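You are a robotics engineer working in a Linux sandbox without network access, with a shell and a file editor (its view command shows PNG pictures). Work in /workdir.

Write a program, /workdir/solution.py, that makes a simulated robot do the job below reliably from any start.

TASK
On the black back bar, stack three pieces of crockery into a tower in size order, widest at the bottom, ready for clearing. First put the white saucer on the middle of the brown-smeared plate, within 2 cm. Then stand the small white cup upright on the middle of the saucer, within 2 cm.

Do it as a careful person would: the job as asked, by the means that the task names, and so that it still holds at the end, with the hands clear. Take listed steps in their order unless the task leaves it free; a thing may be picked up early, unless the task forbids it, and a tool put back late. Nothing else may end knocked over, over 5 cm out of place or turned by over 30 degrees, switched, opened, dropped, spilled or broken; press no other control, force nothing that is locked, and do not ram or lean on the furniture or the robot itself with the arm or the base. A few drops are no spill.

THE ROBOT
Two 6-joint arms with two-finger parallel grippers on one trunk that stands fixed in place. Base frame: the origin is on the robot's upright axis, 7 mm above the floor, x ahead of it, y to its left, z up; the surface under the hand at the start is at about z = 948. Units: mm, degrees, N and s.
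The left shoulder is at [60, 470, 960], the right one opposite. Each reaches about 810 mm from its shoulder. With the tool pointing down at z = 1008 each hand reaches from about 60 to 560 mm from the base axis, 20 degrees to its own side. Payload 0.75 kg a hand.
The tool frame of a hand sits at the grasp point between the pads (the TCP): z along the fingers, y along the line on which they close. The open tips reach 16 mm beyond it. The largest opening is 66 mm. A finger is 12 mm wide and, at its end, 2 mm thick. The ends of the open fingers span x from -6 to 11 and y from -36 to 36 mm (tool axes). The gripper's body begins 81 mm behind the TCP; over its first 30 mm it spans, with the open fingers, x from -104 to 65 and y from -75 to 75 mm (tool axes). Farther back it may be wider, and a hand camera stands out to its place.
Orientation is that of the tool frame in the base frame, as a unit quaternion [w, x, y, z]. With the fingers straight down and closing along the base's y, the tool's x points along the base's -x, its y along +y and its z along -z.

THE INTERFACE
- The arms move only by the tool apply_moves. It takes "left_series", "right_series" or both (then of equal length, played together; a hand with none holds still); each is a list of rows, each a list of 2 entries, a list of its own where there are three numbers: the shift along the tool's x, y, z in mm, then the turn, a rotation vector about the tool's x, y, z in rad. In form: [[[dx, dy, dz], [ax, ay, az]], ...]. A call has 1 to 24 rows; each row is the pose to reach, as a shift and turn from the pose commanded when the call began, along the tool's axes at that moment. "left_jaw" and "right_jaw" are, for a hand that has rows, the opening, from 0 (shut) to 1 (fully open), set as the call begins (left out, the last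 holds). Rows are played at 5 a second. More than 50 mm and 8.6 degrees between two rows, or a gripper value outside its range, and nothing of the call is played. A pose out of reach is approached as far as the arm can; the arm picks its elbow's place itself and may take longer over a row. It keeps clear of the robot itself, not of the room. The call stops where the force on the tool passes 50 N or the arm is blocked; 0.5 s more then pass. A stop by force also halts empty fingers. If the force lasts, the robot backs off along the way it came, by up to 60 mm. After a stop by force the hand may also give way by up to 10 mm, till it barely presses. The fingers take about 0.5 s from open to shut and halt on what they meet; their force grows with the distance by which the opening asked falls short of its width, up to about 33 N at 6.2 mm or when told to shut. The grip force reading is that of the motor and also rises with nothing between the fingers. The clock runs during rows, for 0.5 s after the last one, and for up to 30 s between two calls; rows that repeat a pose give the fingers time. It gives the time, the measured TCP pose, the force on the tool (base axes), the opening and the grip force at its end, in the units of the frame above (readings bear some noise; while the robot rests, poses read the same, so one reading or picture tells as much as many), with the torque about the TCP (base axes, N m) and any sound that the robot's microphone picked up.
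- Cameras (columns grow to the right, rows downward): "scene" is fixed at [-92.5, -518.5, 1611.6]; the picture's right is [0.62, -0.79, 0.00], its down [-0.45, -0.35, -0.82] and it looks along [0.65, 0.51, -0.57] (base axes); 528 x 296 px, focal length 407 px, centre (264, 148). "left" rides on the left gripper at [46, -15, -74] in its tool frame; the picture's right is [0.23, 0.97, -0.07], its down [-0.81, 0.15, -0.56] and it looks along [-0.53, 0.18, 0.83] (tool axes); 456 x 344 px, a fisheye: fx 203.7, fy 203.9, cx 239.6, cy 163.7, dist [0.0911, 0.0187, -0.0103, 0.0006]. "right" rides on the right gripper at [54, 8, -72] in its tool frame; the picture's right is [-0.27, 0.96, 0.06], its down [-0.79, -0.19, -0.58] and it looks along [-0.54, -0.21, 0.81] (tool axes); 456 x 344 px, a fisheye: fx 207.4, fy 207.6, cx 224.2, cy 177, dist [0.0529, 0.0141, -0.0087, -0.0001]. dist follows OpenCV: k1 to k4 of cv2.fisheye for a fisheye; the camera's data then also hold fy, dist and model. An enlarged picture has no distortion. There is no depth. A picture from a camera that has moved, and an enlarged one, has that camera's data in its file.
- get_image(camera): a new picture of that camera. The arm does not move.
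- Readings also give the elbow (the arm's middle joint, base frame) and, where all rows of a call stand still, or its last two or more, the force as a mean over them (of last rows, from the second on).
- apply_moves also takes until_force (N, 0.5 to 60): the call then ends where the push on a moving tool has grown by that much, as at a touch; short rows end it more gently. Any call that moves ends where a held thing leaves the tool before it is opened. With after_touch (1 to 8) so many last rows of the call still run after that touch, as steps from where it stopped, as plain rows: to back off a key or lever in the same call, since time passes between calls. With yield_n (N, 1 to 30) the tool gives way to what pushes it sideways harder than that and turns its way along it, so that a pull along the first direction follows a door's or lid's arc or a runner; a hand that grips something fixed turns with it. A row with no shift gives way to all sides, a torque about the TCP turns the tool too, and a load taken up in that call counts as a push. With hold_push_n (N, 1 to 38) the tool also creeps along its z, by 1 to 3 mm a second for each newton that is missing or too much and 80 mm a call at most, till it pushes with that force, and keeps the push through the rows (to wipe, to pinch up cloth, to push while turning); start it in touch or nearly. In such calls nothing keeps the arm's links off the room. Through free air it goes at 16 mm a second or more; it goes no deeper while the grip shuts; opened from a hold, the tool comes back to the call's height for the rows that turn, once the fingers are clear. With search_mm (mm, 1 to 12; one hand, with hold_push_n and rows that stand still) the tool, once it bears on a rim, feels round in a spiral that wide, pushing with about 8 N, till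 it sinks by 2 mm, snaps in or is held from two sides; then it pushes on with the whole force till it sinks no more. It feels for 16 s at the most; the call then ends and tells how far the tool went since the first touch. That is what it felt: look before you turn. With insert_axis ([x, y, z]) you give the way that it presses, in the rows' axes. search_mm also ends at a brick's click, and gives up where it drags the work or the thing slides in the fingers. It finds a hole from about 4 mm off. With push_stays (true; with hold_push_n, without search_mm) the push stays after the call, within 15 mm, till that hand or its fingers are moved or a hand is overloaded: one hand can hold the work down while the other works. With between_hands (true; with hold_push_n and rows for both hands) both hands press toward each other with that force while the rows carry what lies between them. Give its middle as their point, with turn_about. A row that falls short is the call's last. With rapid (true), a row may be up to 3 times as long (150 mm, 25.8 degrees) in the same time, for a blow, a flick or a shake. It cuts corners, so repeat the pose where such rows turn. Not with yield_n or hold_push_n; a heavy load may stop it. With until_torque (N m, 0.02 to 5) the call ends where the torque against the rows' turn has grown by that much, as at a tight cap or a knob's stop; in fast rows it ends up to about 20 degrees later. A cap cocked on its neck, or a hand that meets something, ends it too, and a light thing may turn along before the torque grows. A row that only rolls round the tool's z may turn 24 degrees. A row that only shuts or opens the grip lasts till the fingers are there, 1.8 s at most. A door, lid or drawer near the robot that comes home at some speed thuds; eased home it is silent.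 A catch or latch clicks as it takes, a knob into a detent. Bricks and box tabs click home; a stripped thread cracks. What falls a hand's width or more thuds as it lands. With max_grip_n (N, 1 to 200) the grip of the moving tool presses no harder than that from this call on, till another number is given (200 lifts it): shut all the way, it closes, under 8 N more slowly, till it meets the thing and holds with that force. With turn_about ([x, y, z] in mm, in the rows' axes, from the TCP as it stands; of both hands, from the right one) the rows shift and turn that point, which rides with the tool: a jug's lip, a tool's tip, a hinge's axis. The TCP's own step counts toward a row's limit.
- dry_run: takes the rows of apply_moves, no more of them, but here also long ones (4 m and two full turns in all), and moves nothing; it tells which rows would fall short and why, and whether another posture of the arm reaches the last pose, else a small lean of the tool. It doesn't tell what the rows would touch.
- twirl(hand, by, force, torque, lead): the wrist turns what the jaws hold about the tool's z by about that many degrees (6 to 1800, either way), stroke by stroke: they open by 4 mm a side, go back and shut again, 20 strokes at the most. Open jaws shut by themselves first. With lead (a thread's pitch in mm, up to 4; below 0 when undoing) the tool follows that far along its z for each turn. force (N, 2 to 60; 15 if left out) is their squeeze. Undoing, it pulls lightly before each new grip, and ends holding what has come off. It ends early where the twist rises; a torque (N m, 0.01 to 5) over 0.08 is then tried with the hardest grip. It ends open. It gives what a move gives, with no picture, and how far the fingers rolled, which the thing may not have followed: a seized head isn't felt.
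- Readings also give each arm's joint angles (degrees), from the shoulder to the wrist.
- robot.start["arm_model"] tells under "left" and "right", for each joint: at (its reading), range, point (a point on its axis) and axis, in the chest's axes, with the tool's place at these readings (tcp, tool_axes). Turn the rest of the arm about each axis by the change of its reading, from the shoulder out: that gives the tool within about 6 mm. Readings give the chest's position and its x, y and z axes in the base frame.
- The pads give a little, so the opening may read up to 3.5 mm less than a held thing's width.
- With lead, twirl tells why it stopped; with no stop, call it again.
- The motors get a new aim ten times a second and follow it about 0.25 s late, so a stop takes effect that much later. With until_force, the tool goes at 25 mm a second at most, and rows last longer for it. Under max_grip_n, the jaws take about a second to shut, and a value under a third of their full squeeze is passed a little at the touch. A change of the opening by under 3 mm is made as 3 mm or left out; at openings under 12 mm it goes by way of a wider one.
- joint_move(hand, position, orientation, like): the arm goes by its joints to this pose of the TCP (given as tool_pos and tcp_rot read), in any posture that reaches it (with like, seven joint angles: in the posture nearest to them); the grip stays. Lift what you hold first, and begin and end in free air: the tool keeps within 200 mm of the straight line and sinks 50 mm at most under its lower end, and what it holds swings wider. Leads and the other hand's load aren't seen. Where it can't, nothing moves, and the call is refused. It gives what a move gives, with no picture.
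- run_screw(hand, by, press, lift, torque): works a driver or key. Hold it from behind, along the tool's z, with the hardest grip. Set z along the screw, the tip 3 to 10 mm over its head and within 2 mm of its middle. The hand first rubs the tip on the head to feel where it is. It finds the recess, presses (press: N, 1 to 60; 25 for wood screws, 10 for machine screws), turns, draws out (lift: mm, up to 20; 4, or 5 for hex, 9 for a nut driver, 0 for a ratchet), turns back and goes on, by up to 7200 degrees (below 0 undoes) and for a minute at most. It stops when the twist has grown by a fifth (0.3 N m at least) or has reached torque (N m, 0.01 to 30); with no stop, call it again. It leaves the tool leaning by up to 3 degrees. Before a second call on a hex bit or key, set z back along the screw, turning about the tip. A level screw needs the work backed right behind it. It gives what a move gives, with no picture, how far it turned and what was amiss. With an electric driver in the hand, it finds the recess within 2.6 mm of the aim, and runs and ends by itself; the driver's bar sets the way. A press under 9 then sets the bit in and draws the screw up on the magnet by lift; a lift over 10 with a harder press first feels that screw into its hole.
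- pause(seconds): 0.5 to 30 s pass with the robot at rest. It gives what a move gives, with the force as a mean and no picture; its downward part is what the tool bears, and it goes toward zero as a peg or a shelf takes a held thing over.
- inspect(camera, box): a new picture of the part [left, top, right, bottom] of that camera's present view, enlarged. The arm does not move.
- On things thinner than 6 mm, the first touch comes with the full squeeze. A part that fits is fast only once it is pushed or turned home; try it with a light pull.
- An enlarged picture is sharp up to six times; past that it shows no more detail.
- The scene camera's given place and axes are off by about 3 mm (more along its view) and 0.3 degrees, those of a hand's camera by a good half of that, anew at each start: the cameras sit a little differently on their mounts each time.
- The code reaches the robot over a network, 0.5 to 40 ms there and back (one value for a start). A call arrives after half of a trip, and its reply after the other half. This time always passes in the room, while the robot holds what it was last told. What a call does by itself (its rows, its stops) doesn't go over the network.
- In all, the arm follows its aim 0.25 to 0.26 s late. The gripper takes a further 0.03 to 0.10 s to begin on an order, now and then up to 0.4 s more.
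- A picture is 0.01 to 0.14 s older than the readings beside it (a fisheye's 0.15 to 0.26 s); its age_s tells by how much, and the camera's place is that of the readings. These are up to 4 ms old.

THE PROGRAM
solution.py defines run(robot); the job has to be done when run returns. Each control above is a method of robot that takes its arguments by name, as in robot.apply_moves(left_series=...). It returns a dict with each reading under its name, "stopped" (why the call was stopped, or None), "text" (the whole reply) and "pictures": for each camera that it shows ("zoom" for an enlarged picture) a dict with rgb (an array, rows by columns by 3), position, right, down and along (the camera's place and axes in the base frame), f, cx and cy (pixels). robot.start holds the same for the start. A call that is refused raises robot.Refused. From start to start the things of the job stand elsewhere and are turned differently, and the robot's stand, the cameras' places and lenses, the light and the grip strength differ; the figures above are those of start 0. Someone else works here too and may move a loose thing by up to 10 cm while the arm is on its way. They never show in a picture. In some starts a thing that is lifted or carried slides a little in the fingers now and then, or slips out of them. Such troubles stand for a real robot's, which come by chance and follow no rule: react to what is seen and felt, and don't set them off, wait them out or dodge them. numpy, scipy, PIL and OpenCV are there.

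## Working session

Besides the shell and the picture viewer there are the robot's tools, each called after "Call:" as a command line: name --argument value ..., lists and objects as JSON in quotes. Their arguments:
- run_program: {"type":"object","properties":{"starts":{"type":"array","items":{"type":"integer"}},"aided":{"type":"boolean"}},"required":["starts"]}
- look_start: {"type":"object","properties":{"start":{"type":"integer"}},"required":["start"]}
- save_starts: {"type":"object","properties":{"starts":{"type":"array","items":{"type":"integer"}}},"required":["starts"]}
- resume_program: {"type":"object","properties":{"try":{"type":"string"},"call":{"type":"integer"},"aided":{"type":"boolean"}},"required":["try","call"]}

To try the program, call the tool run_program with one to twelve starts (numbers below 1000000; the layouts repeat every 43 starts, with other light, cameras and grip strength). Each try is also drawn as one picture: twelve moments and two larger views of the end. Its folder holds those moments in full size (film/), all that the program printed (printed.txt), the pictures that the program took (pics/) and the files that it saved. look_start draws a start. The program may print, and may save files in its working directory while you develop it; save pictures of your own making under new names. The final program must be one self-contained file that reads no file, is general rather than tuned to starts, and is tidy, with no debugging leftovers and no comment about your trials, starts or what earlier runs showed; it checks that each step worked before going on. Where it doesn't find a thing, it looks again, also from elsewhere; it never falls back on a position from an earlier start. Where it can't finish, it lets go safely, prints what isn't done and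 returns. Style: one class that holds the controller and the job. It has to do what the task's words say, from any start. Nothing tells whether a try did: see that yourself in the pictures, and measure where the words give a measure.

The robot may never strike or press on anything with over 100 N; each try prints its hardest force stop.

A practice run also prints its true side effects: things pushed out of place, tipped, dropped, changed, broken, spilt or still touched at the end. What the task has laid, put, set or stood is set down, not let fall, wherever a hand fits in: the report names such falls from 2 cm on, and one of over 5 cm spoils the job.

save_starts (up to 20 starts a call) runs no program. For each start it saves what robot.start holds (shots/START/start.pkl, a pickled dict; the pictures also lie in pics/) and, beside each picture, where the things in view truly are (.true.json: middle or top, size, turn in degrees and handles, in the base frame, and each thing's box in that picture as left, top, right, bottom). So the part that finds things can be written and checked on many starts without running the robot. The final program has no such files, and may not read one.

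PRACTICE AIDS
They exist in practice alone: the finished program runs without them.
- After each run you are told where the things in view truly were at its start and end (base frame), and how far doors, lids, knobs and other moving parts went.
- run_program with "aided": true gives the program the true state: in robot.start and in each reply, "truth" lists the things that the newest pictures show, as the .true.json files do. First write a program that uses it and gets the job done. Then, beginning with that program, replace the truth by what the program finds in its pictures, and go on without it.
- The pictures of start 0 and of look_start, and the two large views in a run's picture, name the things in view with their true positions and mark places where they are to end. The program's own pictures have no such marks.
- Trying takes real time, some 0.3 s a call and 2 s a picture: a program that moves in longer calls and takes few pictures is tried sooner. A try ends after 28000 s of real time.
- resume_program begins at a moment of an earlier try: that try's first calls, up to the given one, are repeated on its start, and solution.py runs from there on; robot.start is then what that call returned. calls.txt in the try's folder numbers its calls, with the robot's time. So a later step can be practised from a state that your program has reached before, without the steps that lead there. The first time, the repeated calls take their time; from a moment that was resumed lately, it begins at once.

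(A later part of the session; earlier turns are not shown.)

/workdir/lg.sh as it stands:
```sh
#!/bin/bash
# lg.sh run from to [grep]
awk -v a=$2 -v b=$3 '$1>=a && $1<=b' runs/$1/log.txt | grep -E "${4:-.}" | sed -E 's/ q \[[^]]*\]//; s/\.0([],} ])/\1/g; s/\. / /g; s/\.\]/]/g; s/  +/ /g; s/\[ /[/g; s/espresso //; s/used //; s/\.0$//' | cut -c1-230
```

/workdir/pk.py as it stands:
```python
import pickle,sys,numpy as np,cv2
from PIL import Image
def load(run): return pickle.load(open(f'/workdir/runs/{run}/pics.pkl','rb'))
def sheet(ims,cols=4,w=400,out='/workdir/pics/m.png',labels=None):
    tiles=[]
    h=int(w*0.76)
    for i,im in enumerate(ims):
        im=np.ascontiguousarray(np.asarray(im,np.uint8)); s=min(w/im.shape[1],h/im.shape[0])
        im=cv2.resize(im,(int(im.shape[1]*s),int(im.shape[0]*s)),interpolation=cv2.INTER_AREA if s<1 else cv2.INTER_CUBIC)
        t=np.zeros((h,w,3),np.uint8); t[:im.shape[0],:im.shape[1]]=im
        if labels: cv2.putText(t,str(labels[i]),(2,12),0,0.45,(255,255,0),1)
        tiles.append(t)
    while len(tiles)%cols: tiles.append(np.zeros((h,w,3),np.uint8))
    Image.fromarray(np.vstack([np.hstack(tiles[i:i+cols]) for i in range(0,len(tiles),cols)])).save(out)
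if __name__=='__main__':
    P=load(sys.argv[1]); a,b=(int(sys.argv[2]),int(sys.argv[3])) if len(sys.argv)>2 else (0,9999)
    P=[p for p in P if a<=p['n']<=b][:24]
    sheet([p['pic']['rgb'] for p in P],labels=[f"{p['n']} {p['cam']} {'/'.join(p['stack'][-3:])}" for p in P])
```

Call:
run_program --starts '[8612,8613,8614,8615,8616,8617,8618,8619,8620,8621,8622,8623]'

```text
start 8612: the program ran to its end; ended at 136 s after 115 calls; force stops 0; side effects: none; picture: runs/039_start8612/film.png
truly, at the start (base frame, mm): saucer middle [419.0, 352.0, 841.0], turned -101.0 degrees; used plate top [457.0, 47.0, 841.0], turned -31.0 degrees; espresso cup middle [535.0, -210.0, 859.0], turned 8.0 degrees; used plate middle [457.0, 47.0, 842.0], turned 149.0 degrees; sponge middle [645.0, 318.0, 850.0]; roll drawer middle [459.0, 145.0, 709.0], slid to 0.0 (shut 0.0, open 330.0)
truly, at the end (base frame, mm): saucer middle [453.0, 56.0, 847.0], turned -125.0 degrees; used plate top [458.0, 50.0, 841.0], turned -33.0 degrees; espresso cup middle [459.0, 59.0, 872.0], turned 32.0 degrees; chicken pie middle [430.0, 787.0, 858.0], turned 16.0 degrees
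truly, parts that move: roll drawer slides from 0 (shut) to 330 (open) mm: 0 at the start, 0 to 0 on the way, 0 at the end

start 8613: the program ran to its end; ended at 149 s after 124 calls; force stops 0; side effects: none; picture: runs/039_start8613/film.png
truly, at the start (base frame, mm): saucer middle [292.0, 129.0, 853.0], turned -130.0 degrees; used plate top [324.0, -109.0, 854.0], turned -8.0 degrees; espresso cup middle [497.0, -187.0, 872.0], turned 17.0 degrees; used plate middle [324.0, -109.0, 854.0], turned 172.0 degrees; roll drawer middle [375.0, 55.0, 720.0], slid to 0.0 (shut 0.0, open 331.0); sponge middle [649.0, 143.0, 862.0]
truly, at the end (base frame, mm): saucer middle [326.0, -111.0, 859.0], turned -143.0 degrees; used plate top [322.0, -111.0, 854.0], turned -7.0 degrees; espresso cup middle [334.0, -106.0, 884.0], turned 37.0 degrees; chicken pie middle [378.0, 690.0, 870.0], turned -5.0 degrees; pie plate middle [378.0, 690.0, 854.0], turned -5.0 degrees
truly, parts that move: roll drawer slides from 0 (shut) to 331 (open) mm: 0 at the start, 0 to 0 on the way, 0 at the end
Looking again: the cup has been moved.

start 8614: the program ran to its end; ended at 209 s after 159 calls; force stops 0; side effects: none; picture: runs/039_start8614/film.png
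truly, at the start (base frame, mm): saucer middle [468.0, 522.0, 982.0], turned 61.0 degrees; used plate top [573.0, 250.0, 983.0], turned -101.0 degrees; espresso cup middle [394.0, 76.0, 1003.0], turned -15.0 degrees; used plate middle [573.0, 250.0, 983.0], turned 79.0 degrees; roll drawer middle [471.0, 383.0, 830.0], slid to 53.1 (shut 0.0, open 379.0)
truly, at the end (base frame, mm): saucer middle [574.0, 248.0, 989.0], turned 30.0 degrees; used plate top [573.0, 250.0, 983.0], turned -101.0 degrees; espresso cup middle [584.0, 249.0, 1018.0], turned 3.0 degrees
truly, parts that move: roll drawer slides from 0 (shut) to 379 (open) mm: 53.1 at the start, 53.1 to 53.1 on the way, 53.1 at the end
Looking again: the cup slid in the fingers and was put down for a new grip.
Looking again: the cup has been moved.

start 8615: the program ran to its end; ended at 164 s after 133 calls; force stops 0; side effects: none; picture: runs/039_start8615/film.png
truly, at the start (base frame, mm): saucer middle [524.0, 419.0, 946.0], turned -12.0 degrees; used plate top [526.0, 230.0, 947.0], turned -106.0 degrees; espresso cup middle [530.0, -114.0, 967.0], turned -19.0 degrees; used plate middle [526.0, 230.0, 947.0], turned 74.0 degrees; roll drawer middle [433.0, 127.0, 797.0], slid to 31.7 (shut 0.0, open 371.0)
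truly, at the end (base frame, mm): saucer middle [529.0, 231.0, 953.0], turned -29.0 degrees; used plate top [527.0, 230.0, 947.0], turned -106.0 degrees; espresso cup middle [539.0, 232.0, 981.0], turned 5.0 degrees; used plate middle [527.0, 230.0, 947.0], turned 74.0 degrees
truly, parts that move: roll drawer slides from 0 (shut) to 371 (open) mm: 31.7 at the start, 31.7 to 31.7 on the way, 31.7 at the end
Looking again: the saucer is not where it was.

start 8616: the program ran to its end; ended at 185 s after 146 calls; force stops 0; side effects: none; picture: runs/039_start8616/film.png
truly, at the start (base frame, mm): saucer middle [559.0, 148.0, 935.0], turned 78.0 degrees; used plate top [486.0, -60.0, 936.0], turned 33.0 degrees; espresso cup middle [706.0, -292.0, 955.0], turned 10.0 degrees; used plate middle [486.0, -60.0, 936.0], turned -147.0 degrees; chicken pie middle [500.0, 861.0, 954.0], turned -2.0 degrees; pie plate middle [500.0, 861.0, 936.0], turned -2.0 degrees
truly, at the end (base frame, mm): saucer middle [488.0, -63.0, 942.0], turned 59.0 degrees; used plate top [486.0, -60.0, 936.0], turned 33.0 degrees; espresso cup middle [496.0, -61.0, 970.0], turned 29.0 degrees; used plate middle [486.0, -60.0, 936.0], turned -147.0 degrees
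truly, parts that move: roll drawer slides from 0 (shut) to 364 (open) mm: 0 at the start, 0 to 0 on the way, 0 at the end
Looking again: the cup slid in the fingers and was put down for a new grip.

start 8617: the program ran to its end; ended at 119 s after 109 calls; force stops 0; side effects: none; picture: runs/039_start8617/film.png
truly, at the start (base frame, mm): saucer middle [432.0, -81.0, 889.0], turned -31.0 degrees; used plate top [490.0, -265.0, 889.0], turned 89.0 degrees; espresso cup middle [615.0, -417.0, 908.0], turned 6.0 degrees; chicken pie middle [508.0, 540.0, 907.0], turned -16.0 degrees; pie plate middle [508.0, 540.0, 890.0], turned -16.0 degrees; used plate middle [490.0, -265.0, 890.0], turned -91.0 degrees; sausage roll middle [732.0, 423.0, 903.0], turned -10.0 degrees; sausage roll middle [717.0, 338.0, 903.0], turned -10.0 degrees; savoury tray middle [732.0, 423.0, 889.0], turned -10.0 degrees; sausage roll middle [772.0, 494.0, 903.0], turned -6.0 degrees
truly, at the end (base frame, mm): saucer middle [494.0, -265.0, 895.0], turned -46.0 degrees; used plate top [488.0, -266.0, 889.0], turned 89.0 degrees; espresso cup middle [502.0, -257.0, 921.0], turned 27.0 degrees; chicken pie middle [508.0, 540.0, 907.0], turned -16.0 degrees; pie plate middle [508.0, 540.0, 890.0], turned -16.0 degrees; used plate middle [488.0, -266.0, 890.0], turned -91.0 degrees
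truly, parts that move: roll drawer slides from 0 (shut) to 343 (open) mm: 0 at the start, 0 to 0 on the way, 0 at the end

start 8618: the program ran to its end; ended at 198 s after 161 calls; force stops 0; side effects: none; picture: runs/039_start8618/film.png
truly, at the start (base frame, mm): saucer middle [603.0, 350.0, 984.0], turned 101.0 degrees; used plate top [489.0, 98.0, 985.0], turned 166.0 degrees; espresso cup middle [615.0, -133.0, 1005.0], turned -11.0 degrees; used plate middle [489.0, 98.0, 985.0], turned -14.0 degrees; roll drawer middle [533.0, 300.0, 832.0], slid to 0.0 (shut 0.0, open 379.0)
truly, at the end (base frame, mm): saucer middle [494.0, 93.0, 991.0], turned 77.0 degrees; used plate top [488.0, 99.0, 985.0], turned 166.0 degrees; espresso cup middle [505.0, 95.0, 1020.0], turned 5.0 degrees
truly, parts that move: roll drawer slides from 0 (shut) to 379 (open) mm: 0 at the start, 0 to 0 on the way, 0 at the end
Looking again: the right hand lost its load.

start 8619: the program ran to its end; ended at 133 s after 112 calls; force stops 0; side effects: none; picture: runs/039_start8619/film.png
truly, at the start (base frame, mm): saucer middle [440.0, 110.0, 840.0], turned -56.0 degrees; used plate top [421.0, -76.0, 841.0], turned -77.0 degrees; espresso cup middle [573.0, -191.0, 858.0], turned -10.0 degrees; used plate middle [421.0, -76.0, 841.0], turned 103.0 degrees; roll drawer middle [429.0, 121.0, 709.0], slid to 0.0 (shut 0.0, open 328.0); sponge middle [685.0, 249.0, 849.0]
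truly, at the end (base frame, mm): saucer middle [428.0, -76.0, 846.0], turned -70.0 degrees; used plate top [420.0, -75.0, 841.0], turned -76.0 degrees; espresso cup middle [438.0, -74.0, 871.0], turned 7.0 degrees; chicken pie middle [347.0, 749.0, 857.0], turned 6.0 degrees; pie plate middle [347.0, 749.0, 841.0], turned 6.0 degrees; used plate middle [420.0, -75.0, 841.0], turned 104.0 degrees
truly, parts that move: roll drawer slides from 0 (shut) to 328 (open) mm: 0 at the start, 0 to 0 on the way, 0 at the end

start 8620: the program ran to its end; ended at 153 s after 123 calls; force stops 0; side effects: none; picture: runs/039_start8620/film.png
truly, at the start (base frame, mm): saucer middle [399.0, 245.0, 866.0], turned 129.0 degrees; espresso cup middle [342.0, -176.0, 886.0], turned -15.0 degrees; used plate middle [481.0, 1.0, 867.0], turned -128.0 degrees; roll drawer middle [428.0, 93.0, 731.0], slid to 49.4 (shut 0.0, open 339.0); sponge middle [648.0, 243.0, 876.0]
truly, at the end (base frame, mm): saucer middle [484.0, -10.0, 873.0], turned 117.0 degrees; used plate top [480.0, 2.0, 867.0], turned 53.0 degrees; espresso cup middle [493.0, -10.0, 899.0], turned -4.0 degrees
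truly, parts that move: roll drawer slides from 0 (shut) to 339 (open) mm: 49.4 at the start, 49.4 to 49.4 on the way, 49.4 at the end
Looking again: the cup has been moved.

start 8621: the program ran to its end; ended at 214 s after 171 calls; force stops 0; side effects: none; picture: runs/039_start8621/film.png
truly, at the start (base frame, mm): saucer middle [520.0, -146.0, 965.0], turned -76.0 degrees; used plate top [610.0, -434.0, 966.0], turned 43.0 degrees; espresso cup middle [781.0, -624.0, 986.0], turned -5.0 degrees; chicken pie middle [583.0, 440.0, 985.0], turned -6.0 degrees; pie plate middle [583.0, 440.0, 966.0], turned -6.0 degrees; used plate middle [610.0, -434.0, 966.0], turned -137.0 degrees; roll drawer middle [515.0, -282.0, 815.0], slid to 0.0 (shut 0.0, open 375.0)
truly, at the end (base frame, mm): saucer middle [613.0, -435.0, 972.0], turned -107.0 degrees; used plate top [610.0, -434.0, 966.0], turned 43.0 degrees; espresso cup middle [622.0, -435.0, 1001.0], turned 14.0 degrees; chicken pie middle [583.0, 440.0, 985.0], turned -6.0 degrees; pie plate middle [583.0, 440.0, 966.0], turned -6.0 degrees
truly, parts that move: roll drawer slides from 0 (shut) to 375 (open) mm: 0 at the start, 0 to 0 on the way, 0 at the end
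Looking again: the saucer slid in the fingers and was put down for a new grip.

start 8622: the program ran to its end; ended at 136 s after 115 calls; force stops 0; side effects: none; picture: runs/039_start8622/film.png
truly, at the start (base frame, mm): saucer middle [579.0, 276.0, 949.0], turned 41.0 degrees; used plate top [546.0, 58.0, 950.0], turned 59.0 degrees; espresso cup middle [417.0, -184.0, 970.0], turned 7.0 degrees
truly, at the end (base frame, mm): saucer middle [552.0, 55.0, 956.0], turned 15.0 degrees; used plate top [547.0, 57.0, 950.0], turned 59.0 degrees; espresso cup middle [563.0, 57.0, 984.0], turned 16.0 degrees
truly, parts that move: roll drawer slides from 0 (shut) to 368 (open) mm: 0 at the start, 0 to 0 on the way, 0 at the end

start 8623: the program ran to its end; ended at 143 s after 120 calls; force stops 0; side effects: none; picture: runs/039_start8623/film.png
truly, at the start (base frame, mm): saucer middle [411.0, 258.0, 860.0], turned -21.0 degrees; used plate top [369.0, 74.0, 861.0], turned -43.0 degrees; espresso cup middle [549.0, -196.0, 879.0], turned -5.0 degrees; used plate middle [369.0, 74.0, 861.0], turned 137.0 degrees; roll drawer middle [430.0, 56.0, 726.0], slid to 0.0 (shut 0.0, open 335.0)
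truly, at the end (base frame, mm): saucer middle [371.0, 76.0, 867.0], turned -38.0 degrees; used plate top [369.0, 74.0, 861.0], turned -43.0 degrees; espresso cup middle [377.0, 81.0, 892.0], turned 32.0 degrees; used plate middle [369.0, 74.0, 861.0], turned 137.0 degrees
truly, parts that move: roll drawer slides from 0 (shut) to 335 (open) mm: 0 at the start, 0 to 0 on the way, 0 at the end
```

```bash
cd /workdir && for s in 8614 8616 8618; do echo == $s; ./lg.sh 039_start$s 0 200 'PRINT|SLID|TEXT|SURVEY|touch|jaws' | cut -c1-200; done
```

```text
== 8614
9 SURVEY level 968.9 scale 1.04 handle None {'plate': [578, 234, 969], 'cup': [386, 62, 968], 'saucer': [473, 508, 969]} {}
24 touch -1
29 jaws 0 6.7
32 hold [4.1 -2.2 64.7] [0.07 -0.97 -0.25] 0.83 SLID
62 touch 6.3
63 jaws 22 22.3
70 touch 7.9
80 SURVEY level 975.3 scale 1.033 handle None {'plate': [572, 238, 975], 'cup': [380, 68, 975], 'saucer': [572, 237, 983]} {'saucer': [-1, -2, 7]}
90 jaws 0 59.8
96 hold [51.4 1.2 27.4] [-0.97 -0.02 -0.26] 0.96 SLID
100 touch 1.5
101 jaws 66 65.9
102 PRINT Looking again: the cup slid in the fingers and was put down for a new grip.
108 SURVEY level 975.3 scale 1.033 handle None {'plate': [572, 238, 975], 'cup': [440, 130, 975], 'saucer': [572, 237, 983]} {'saucer': [-1, -2, 7]}
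112 PRINT Looking again: the cup has been moved.
116 SURVEY level 975.3 scale 1.033 handle None {'plate': [572, 238, 975], 'cup': [491, 51, 975], 'saucer': [572, 237, 983]} {'saucer': [-1, -2, 7]}
126 jaws 0 61.5
151 touch 16.3
152 jaws 66 65.9
159 SURVEY level 975.3 scale 1.033 handle -6 {'plate': [572, 239, 975], 'saucer': [572, 236, 983], 'cup': [571, 235, 990]} {'saucer': [0, -2, 7], 'cup': [-1, -3, 15]}
== 8616
9 SURVEY level 925.2 scale 0.994 handle None {'plate': [485, -55, 925], 'cup': [695, -291, 925], 'saucer': [558, 153, 925]} {}
22 touch 3.4
27 jaws 0 6.7
55 touch 7.8
56 jaws 22 22.1
64 touch 13.1
73 SURVEY level 927.1 scale 0.991 handle None {'plate': [484, -57, 927], 'cup': [693, -292, 926], 'saucer': [486, -61, 934]} {'saucer': [2, -4, 7]}
83 jaws 0 58.9
90 hold [55.4 -3.3 20.4] [-0.93 0.03 -0.37] 0.84 SLID
94 touch 3.6
95 jaws 66 66.1
96 PRINT Looking again: the cup slid in the fingers and was put down for a new grip.
102 SURVEY level 927.1 scale 0.991 handle 10 {'plate': [484, -57, 927], 'cup': [637, -230, 926], 'saucer': [486, -61, 934]} {'saucer': [2, -4, 7]}
112 jaws 0 58.1
139 touch 14
140 jaws 66 66.1
146 SURVEY level 927.1 scale 0.991 handle 32 {'plate': [484, -57, 927], 'saucer': [486, -61, 934], 'cup': [484, -65, 941]} {'saucer': [2, -4, 7], 'cup': [-0, -8, 14]}
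== 8618
9 SURVEY level 968.8 scale 1.04 handle -10 {'plate': [487, 89, 969], 'cup': [604, -142, 968], 'saucer': [603, 344, 969]} {}
22 touch 3.7
27 jaws 0 7.6
76 touch 10.3
77 jaws 22 22.3
84 touch 17.4
93 SURVEY level 965.2 scale 1.045 handle -10 {'plate': [487, 87, 965], 'cup': [605, -146, 965], 'saucer': [493, 81, 973]} {'saucer': [6, -6, 7]}
103 jaws 0 61.6
106 hold [37.9 0.8 15.9] [-0.95 0.02 -0.3 ] 1 SLID
111 TEXT stopped in row 5 (right hand): the held thing left the tool; the commanded pose is now the measured one
111 PRINT Looking again: the right hand lost its load.
118 SURVEY level 965.2 scale 1.045 handle -10 {'plate': [487, 87, 965], 'cup': [548, -106, 965], 'saucer': [493, 81, 973]} {'saucer': [6, -6, 7]}
129 jaws 0 61.6
153 touch 16.5
154 jaws 66 65.9
161 SURVEY level 965.2 scale 1.045 handle 5 {'plate': [487, 87, 965], 'saucer': [493, 81, 973], 'cup': [492, 82, 980]} {'saucer': [6, -6, 7], 'cup': [5, -6, 15]}
```

Call:
run_program --starts '[8624,8625,8626,8627,8628,8629,8630,8631,8632,8633,8634,8635]'

```text
start 8624: the program ran to its end; ended at 160 s after 127 calls; force stops 0; side effects: none; picture: runs/040_start8624/film.png
truly, at the start (base frame, mm): saucer middle [555.0, 341.0, 855.0], turned 110.0 degrees; used plate top [588.0, 102.0, 856.0], turned 172.0 degrees; espresso cup middle [526.0, -152.0, 874.0], turned -15.0 degrees; used plate middle [588.0, 102.0, 856.0], turned -8.0 degrees; roll drawer middle [436.0, 89.0, 721.0], slid to 0.0 (shut 0.0, open 335.0)
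truly, at the end (base frame, mm): saucer middle [591.0, 102.0, 862.0], turned 95.0 degrees; used plate top [587.0, 103.0, 856.0], turned 172.0 degrees; espresso cup middle [597.0, 99.0, 887.0], turned 3.0 degrees; chicken pie middle [402.0, 747.0, 873.0], turned 38.0 degrees; pie plate middle [402.0, 747.0, 856.0], turned 38.0 degrees; sausage roll middle [592.0, 548.0, 869.0], turned -52.0 degrees
truly, parts that move: roll drawer slides from 0 (shut) to 335 (open) mm: 0 at the start, 0 to 0 on the way, 0 at the end
Looking again: the saucer has been moved.

start 8625: the program ran to its end; ended at 214 s after 176 calls; force stops 0; side effects: none; picture: runs/040_start8625/film.png
truly, at the start (base frame, mm): saucer middle [568.0, 222.0, 865.0], turned 128.0 degrees; used plate top [466.0, -32.0, 866.0], turned 99.0 degrees; espresso cup middle [664.0, -266.0, 884.0], turned -3.0 degrees; chicken pie middle [388.0, 766.0, 883.0], turned 3.0 degrees; pie plate middle [388.0, 766.0, 866.0], turned 3.0 degrees; used plate middle [466.0, -32.0, 866.0], turned -81.0 degrees; sausage roll middle [605.0, 641.0, 879.0], turned -34.0 degrees; sausage roll middle [656.0, 717.0, 879.0], turned -34.0 degrees; savoury tray middle [656.0, 717.0, 865.0], turned -34.0 degrees; sausage roll middle [656.0, 775.0, 879.0], turned 3.0 degrees; microwave time dial middle [394.0, 1112.0, 1009.0], turned to -0.0 degrees (shut 0.0, open 330.0); microwave start button middle [403.0, 1091.0, 907.0], slid to -0.0 (shut 0.0, open 2.0); roll drawer middle [429.0, 118.0, 731.0], slid to 0.0 (shut 0.0, open 336.0)
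truly, at the end (base frame, mm): saucer middle [467.0, -31.0, 872.0], turned 111.0 degrees; used plate top [463.0, -30.0, 866.0], turned 99.0 degrees; espresso cup middle [474.0, -27.0, 897.0], turned 26.0 degrees
truly, parts that move: microwave time dial turns from 0 (shut) to 330 (open) degrees: -0 at the start, -0 to -0 on the way, -0 at the end; microwave start button slides from 0 (shut) to 2 (open) mm: -0 at the start, -0 to -0 on the way, -0 at the end; roll drawer slides from 0 (shut) to 336 (open) mm: 0 at the start, 0 to 0 on the way, 0 at the end
Looking again: the saucer slid in the fingers and was put down for a new grip.

start 8626: the program ran to its end; ended at 161 s after 138 calls; force stops 0; side effects: none; picture: runs/040_start8626/film.png
truly, at the start (base frame, mm): saucer middle [510.0, 159.0, 960.0], turned -148.0 degrees; used plate top [680.0, -100.0, 961.0], turned -64.0 degrees; espresso cup middle [495.0, -334.0, 981.0], turned 13.0 degrees; used plate middle [680.0, -100.0, 961.0], turned 116.0 degrees
truly, at the end (base frame, mm): saucer middle [691.0, -97.0, 967.0], turned -166.0 degrees; used plate top [680.0, -100.0, 961.0], turned -64.0 degrees; espresso cup middle [696.0, -94.0, 996.0], turned 34.0 degrees; chicken pie middle [597.0, 683.0, 980.0], turned -19.0 degrees; pie plate middle [597.0, 683.0, 961.0], turned -19.0 degrees
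truly, parts that move: roll drawer slides from 0 (shut) to 374 (open) mm: 0 at the start, 0 to 0 on the way, 0 at the end
Looking again: the cup has been moved.

start 8627: the program ran to its end; ended at 179 s after 151 calls; force stops 0; side effects: none; picture: runs/040_start8627/film.png
truly, at the start (base frame, mm): saucer middle [569.0, 238.0, 941.0], turned -117.0 degrees; used plate top [418.0, -136.0, 942.0], turned -61.0 degrees; espresso cup middle [743.0, -214.0, 962.0], turned 20.0 degrees; used plate middle [418.0, -136.0, 942.0], turned 119.0 degrees; chicken pie middle [454.0, 870.0, 961.0], turned 2.0 degrees; pie plate middle [454.0, 870.0, 942.0], turned 2.0 degrees
truly, at the end (base frame, mm): saucer middle [419.0, -143.0, 948.0], turned -151.0 degrees; used plate top [418.0, -137.0, 942.0], turned -60.0 degrees; espresso cup middle [422.0, -137.0, 976.0], turned 43.0 degrees; used plate middle [418.0, -137.0, 942.0], turned 120.0 degrees
truly, parts that move: roll drawer slides from 0 (shut) to 366 (open) mm: 0 at the start, 0 to 0 on the way, 0 at the end
Looking again: the cup is not where it was.

start 8628: the program ran to its end; ended at 142 s after 120 calls; force stops 0; side effects: none; picture: runs/040_start8628/film.png
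truly, at the start (base frame, mm): saucer middle [396.0, 350.0, 961.0], turned -53.0 degrees; used plate top [660.0, 149.0, 961.0], turned -139.0 degrees; espresso cup middle [594.0, -30.0, 982.0], turned -14.0 degrees
truly, at the end (base frame, mm): saucer middle [662.0, 147.0, 968.0], turned -57.0 degrees; used plate top [660.0, 149.0, 961.0], turned -139.0 degrees; espresso cup middle [671.0, 146.0, 996.0], turned 1.0 degrees; roll drawer middle [514.0, 342.0, 811.0], slid to 0.0 (shut 0.0, open 373.0)
truly, parts that move: roll drawer slides from 0 (shut) to 373 (open) mm: 0 at the start, 0 to 0 on the way, 0 at the end

start 8629: the program ran to its end; ended at 146 s after 122 calls; force stops 0; side effects: none; picture: runs/040_start8629/film.png
truly, at the start (base frame, mm): saucer middle [486.0, 115.0, 925.0], turned 103.0 degrees; used plate top [414.0, -207.0, 926.0], turned 95.0 degrees; espresso cup middle [574.0, -301.0, 945.0], turned 12.0 degrees; used plate middle [414.0, -207.0, 926.0], turned -85.0 degrees; roll drawer middle [410.0, 126.0, 780.0], slid to 56.0 (shut 0.0, open 361.0)
truly, at the end (base frame, mm): saucer middle [422.0, -205.0, 932.0], turned 85.0 degrees; used plate top [413.0, -208.0, 926.0], turned 95.0 degrees; espresso cup middle [430.0, -199.0, 959.0], turned 26.0 degrees; used plate middle [413.0, -208.0, 926.0], turned -85.0 degrees; chicken pie middle [381.0, 823.0, 944.0], turned 6.0 degrees; pie plate middle [381.0, 823.0, 926.0], turned 6.0 degrees
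truly, parts that move: roll drawer slides from 0 (shut) to 361 (open) mm: 56 at the start, 56 to 56 on the way, 56 at the end

start 8630: the program ran to its end; ended at 140 s after 115 calls; force stops 0; side effects: none; picture: runs/040_start8630/film.png
truly, at the start (base frame, mm): saucer middle [425.0, 126.0, 832.0], turned 16.0 degrees; used plate top [400.0, -54.0, 833.0], turned -24.0 degrees; espresso cup middle [553.0, -151.0, 851.0], turned -7.0 degrees; used plate middle [400.0, -54.0, 833.0], turned 156.0 degrees; roll drawer middle [395.0, -50.0, 701.0], slid to 39.0 (shut 0.0, open 327.0)
truly, at the end (base frame, mm): saucer middle [404.0, -60.0, 838.0], turned 3.0 degrees; used plate top [400.0, -53.0, 833.0], turned -24.0 degrees; espresso cup middle [412.0, -58.0, 863.0], turned 14.0 degrees
truly, parts that move: roll drawer slides from 0 (shut) to 327 (open) mm: 39 at the start, 39 to 39 on the way, 39 at the end

start 8631: the program ran to its end; ended at 157 s after 130 calls; force stops 0; side effects: none; picture: runs/040_start8631/film.png
truly, at the start (base frame, mm): saucer middle [368.0, 272.0, 925.0], turned -19.0 degrees; used plate top [600.0, 150.0, 926.0], turned -166.0 degrees; espresso cup middle [557.0, -83.0, 945.0], turned 21.0 degrees; used plate middle [600.0, 150.0, 926.0], turned 14.0 degrees; roll drawer middle [481.0, 177.0, 780.0], slid to 0.0 (shut 0.0, open 361.0)
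truly, at the end (base frame, mm): saucer middle [604.0, 150.0, 932.0], turned -8.0 degrees; used plate top [600.0, 150.0, 926.0], turned -166.0 degrees; espresso cup middle [614.0, 156.0, 959.0], turned 26.0 degrees
truly, parts that move: roll drawer slides from 0 (shut) to 361 (open) mm: 0 at the start, 0 to 0 on the way, 0 at the end
Looking again: the cup has been moved.

start 8632: the program ran to its end; ended at 246 s after 203 calls; force stops 0; side effects: none; picture: runs/040_start8632/film.png
truly, at the start (base frame, mm): saucer middle [518.0, 306.0, 872.0], turned 64.0 degrees; espresso cup middle [583.0, -236.0, 891.0], turned -9.0 degrees; chicken pie middle [402.0, 827.0, 890.0], turned 1.0 degrees; pie plate middle [402.0, 827.0, 873.0], turned 1.0 degrees; sausage roll middle [568.0, 662.0, 886.0], turned -48.0 degrees; used plate middle [459.0, -10.0, 873.0], turned -11.0 degrees; sausage roll middle [634.0, 721.0, 886.0], turned -48.0 degrees; savoury tray middle [634.0, 721.0, 872.0], turned -48.0 degrees; sausage roll middle [673.0, 826.0, 886.0], turned 1.0 degrees
truly, at the end (base frame, mm): saucer middle [467.0, -17.0, 878.0], turned 32.0 degrees; used plate top [460.0, -11.0, 872.0], turned 169.0 degrees; espresso cup middle [476.0, -15.0, 904.0], turned 16.0 degrees; roll drawer middle [429.0, 170.0, 735.0], slid to 0.0 (shut 0.0, open 340.0); used plate middle [460.0, -11.0, 873.0], turned -11.0 degrees; sponge middle [827.0, 354.0, 882.0]; sausage roll middle [568.0, 662.0, 886.0], turned -48.0 degrees
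truly, parts that move: roll drawer slides from 0 (shut) to 340 (open) mm: 0 at the start, 0 to 0 on the way, 0 at the end

start 8633: the program ran to its end; ended at 140 s after 124 calls; force stops 0; side effects: none; picture: runs/040_start8633/film.png
truly, at the start (base frame, mm): saucer middle [409.0, 133.0, 870.0], turned 93.0 degrees; used plate top [356.0, -218.0, 871.0], turned 0.0 degrees; espresso cup middle [488.0, -361.0, 889.0], turned -1.0 degrees; used plate middle [356.0, -218.0, 871.0], turned 180.0 degrees; roll drawer middle [467.0, 40.0, 736.0], slid to 0.0 (shut 0.0, open 336.0)
truly, at the end (base frame, mm): saucer middle [361.0, -225.0, 877.0], turned 72.0 degrees; used plate top [355.0, -217.0, 871.0], turned -1.0 degrees; espresso cup middle [371.0, -221.0, 902.0], turned 24.0 degrees; used plate middle [355.0, -217.0, 871.0], turned 179.0 degrees
truly, parts that move: roll drawer slides from 0 (shut) to 336 (open) mm: 0 at the start, 0 to 0 on the way, 0 at the end

start 8634: the program ran to its end; ended at 135 s after 115 calls; force stops 0; side effects: none; picture: runs/040_start8634/film.png
truly, at the start (base frame, mm): saucer middle [474.0, -2.0, 851.0], turned 100.0 degrees; used plate top [399.0, -172.0, 852.0], turned 111.0 degrees; espresso cup middle [628.0, -198.0, 870.0], turned 13.0 degrees; used plate middle [399.0, -172.0, 852.0], turned -69.0 degrees; roll drawer middle [458.0, 148.0, 718.0], slid to 0.0 (shut 0.0, open 334.0)
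truly, at the end (base frame, mm): saucer middle [402.0, -175.0, 858.0], turned 94.0 degrees; used plate top [396.0, -169.0, 852.0], turned 110.0 degrees; espresso cup middle [409.0, -169.0, 883.0], turned 28.0 degrees; used plate middle [396.0, -169.0, 852.0], turned -70.0 degrees
truly, parts that move: roll drawer slides from 0 (shut) to 334 (open) mm: 0 at the start, 0 to 0 on the way, 0 at the end

start 8635: the program ran to its end; ended at 219 s after 177 calls; force stops 0; side effects: none; picture: runs/040_start8635/film.png
truly, at the start (base frame, mm): saucer middle [440.0, 263.0, 865.0], turned -35.0 degrees; used plate top [386.0, 80.0, 866.0], turned -107.0 degrees; espresso cup middle [553.0, -258.0, 884.0], turned -22.0 degrees; used plate middle [386.0, 80.0, 866.0], turned 73.0 degrees; roll drawer middle [475.0, 104.0, 731.0], slid to 0.0 (shut 0.0, open 334.0); sponge middle [731.0, 253.0, 874.0]
truly, at the end (base frame, mm): saucer middle [388.0, 76.0, 871.0], turned -53.0 degrees; used plate top [384.0, 81.0, 866.0], turned -107.0 degrees; espresso cup middle [397.0, 77.0, 897.0], turned 10.0 degrees; used plate middle [384.0, 81.0, 866.0], turned 73.0 degrees
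truly, parts that move: roll drawer slides from 0 (shut) to 334 (open) mm: 0 at the start, 0 to 0 on the way, 0 at the end
Looking again: the saucer slid in the fingers and was put down for a new grip.
Looking again: the cup is not where it was.
```

```bash
cd /workdir && ./lg.sh 040_start8632 0 300 'PRINT|SLID|TEXT|SURVEY|touch|jaws|PLAN|track' | cut -c1-210; ./lg.sh 040_start8632 44 76 'mv|hold' | cut -c1-120
```

```text
33 SURVEY level 858.5 scale 0.923 handle -5 {'cup': [569, -227, 858], 'saucer': [514, 312, 858], 'plate': [443, -9, 871]} {}
33 PLAN saucer {'hand': 'left', 'tilt': 65, 'swing': 0, 'effort': 0}
35 track saucer [519.1 312.3 861.5] skew [1.4 -0 0.5] sup 1
37 track saucer [519.3 312.3 862.1] skew [1.3 0 -0.2] sup 1
39 track close saucer [521.8 319.2 862.1] [0 0]
47 touch 1.4
52 jaws 0 6.6
76 track plate [471.1 1.8 864.3] skew [1 -0 0.6] sup 0.23
79 track plate [470.9 1.8 864.7] skew [1.3 -0 0.7] sup 0.14
89 touch 7.4
90 jaws 22 22.4
97 touch 11.7
127 SURVEY level 860.3 scale 0.921 handle None {'cup': [567, -224, 860], 'plate': [444, -10, 872], 'saucer': [451, -15, 878]} {'saucer': [7, -5, 6]}
127 PLAN cup {'hand': 'right', 'tilt': 50, 'swing': 0, 'effort': 2}
130 track cup [570.9 -236.5 867.5] skew [0 0.9 0.9] sup 0.97
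132 track cup [571.5 -237.9 866.6] skew [-0 1.4 0.9] sup 1
134 track close cup [572.7 -238.5 866.3] [0 0]
138 jaws 0 53.1
155 track plate [463.3 -13.9 867.2] skew [0 -0.3 1.5] sup 1
158 track plate [463.1 -13.7 867.3] skew [0 -0.4 1.4] sup 1
167 touch 13.7
168 jaws 66 66
203 SURVEY level 860.3 scale 0.921 handle 49 {'plate': [444, -10, 872], 'saucer': [451, -15, 878], 'cup': [450, -15, 884]} {'saucer': [7, -5, 6], 'cup': [5, -5, 13]}
44 mv l [456 341 884 51 -90 0] e [2.6 -0.3 1.7] F [-8 1 5] w 22.1
45 mv l [457 340 882 51 -90 0] e [2.6 0.1 1.6] F [-12 6 4] w 22.1
46 mv l [458 340 880 51 -90 0] e [2.7 0 3.5] F [-14 4 8] w 21.8
47 mv l [459 340 878 51 -90 0] e [3.3 -0.3 5.4] F [-16 5 10] w 21.8
48 mv l [459 340 886 51 -90 0] e [1.9 -0.1 -2 ] F [-1 0 -11] w 22.1
49 mv l [465 338 887 51 -90 0] e [2 1.7 -0.3] F [-12 5 2] w 22.1
50 mv l [471 336 886 51 -90 0] e [1.6 0.9 0.2] F [-12 3 2] w 22.1
51 mv l [477 334 885 51 -90 0] e [1.2 1.1 -0.4] F [-13 3 1] w 22.1
53 mv l [477 334 903 58 -90 0] e [1.6 1.2 -0.3] F [13 -4 -5] w 3.6
54 mv l [474 335 910 65 -90 0] e [-0.1 -2 -0.3] F [4 -1 7] w 3.6
55 hold [3.3 0.4 59.4] [0.01 -0.98 -0.19] 1 
56 mv l [475 309 914 65 -90 0] e [2.5 0.5 -1 ] F [-12 5 2] w 3.6
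57 hold [3.6 0.2 59.4] [0.01 -0.98 -0.19] 1 
58 mv l [477 279 914 65 -90 0] e [0.7 0.8 -1.9] F [-11 6 1] w 3.6
59 hold [3.7 0.5 59.4] [0.01 -0.98 -0.19] 1 
60 mv l [477 248 914 65 -90 0] e [-0.4 -0.5 -0.2] F [-11 8 2] w 3.6
61 hold [3.5 0.5 59.5] [0.01 -0.98 -0.19] 1 
62 mv l [474 216 914 65 -90 0] e [-1 -0.3 -1 ] F [-10 8 1] w 3.6
63 hold [3.5 0.5 59.5] [0.01 -0.98 -0.19] 1 
64 mv l [470 183 925 65 -90 0] e [-0.4 -0.6 0.9] F [-5 6 -6] w 3.6
65 hold [3.5 0.8 59.5] [0.01 -0.98 -0.19] 1 
66 mv l [464 149 926 65 -90 0] e [0.4 0.6 -1.7] F [-11 9 2] w 3.6
67 hold [3.6 1 59.5] [0.01 -0.98 -0.18] 1 
68 mv l [455 115 926 65 -90 0] e [-0.5 -0.2 0.1] F [-9 11 2] w 3.6
69 hold [3.7 0.6 59.6] [0.01 -0.98 -0.18] 1 
70 mv l [444 81 926 65 -90 0] e [-0.6 0.7 0.4] F [-10 12 0] w 3.6
71 hold [3.7 0.6 59.6] [0.01 -0.98 -0.18] 1 
72 mv l [430 46 926 65 -90 0] e [-0.6 0.3 -0.6] F [-7 10 3] w 3.6
73 hold [3.5 0.4 59.6] [0.01 -0.98 -0.18] 1 
74 mv l [413 12 926 65 -90 0] e [-0.6 1.3 -1.7] F [-8 14 0] w 3.6
75 hold [3.5 0.6 59.7] [0.01 -0.98 -0.18] 1 
```

```bash
cd /workdir && python3 pk.py 040_start8632 1 33
```

```text
(no output)
```

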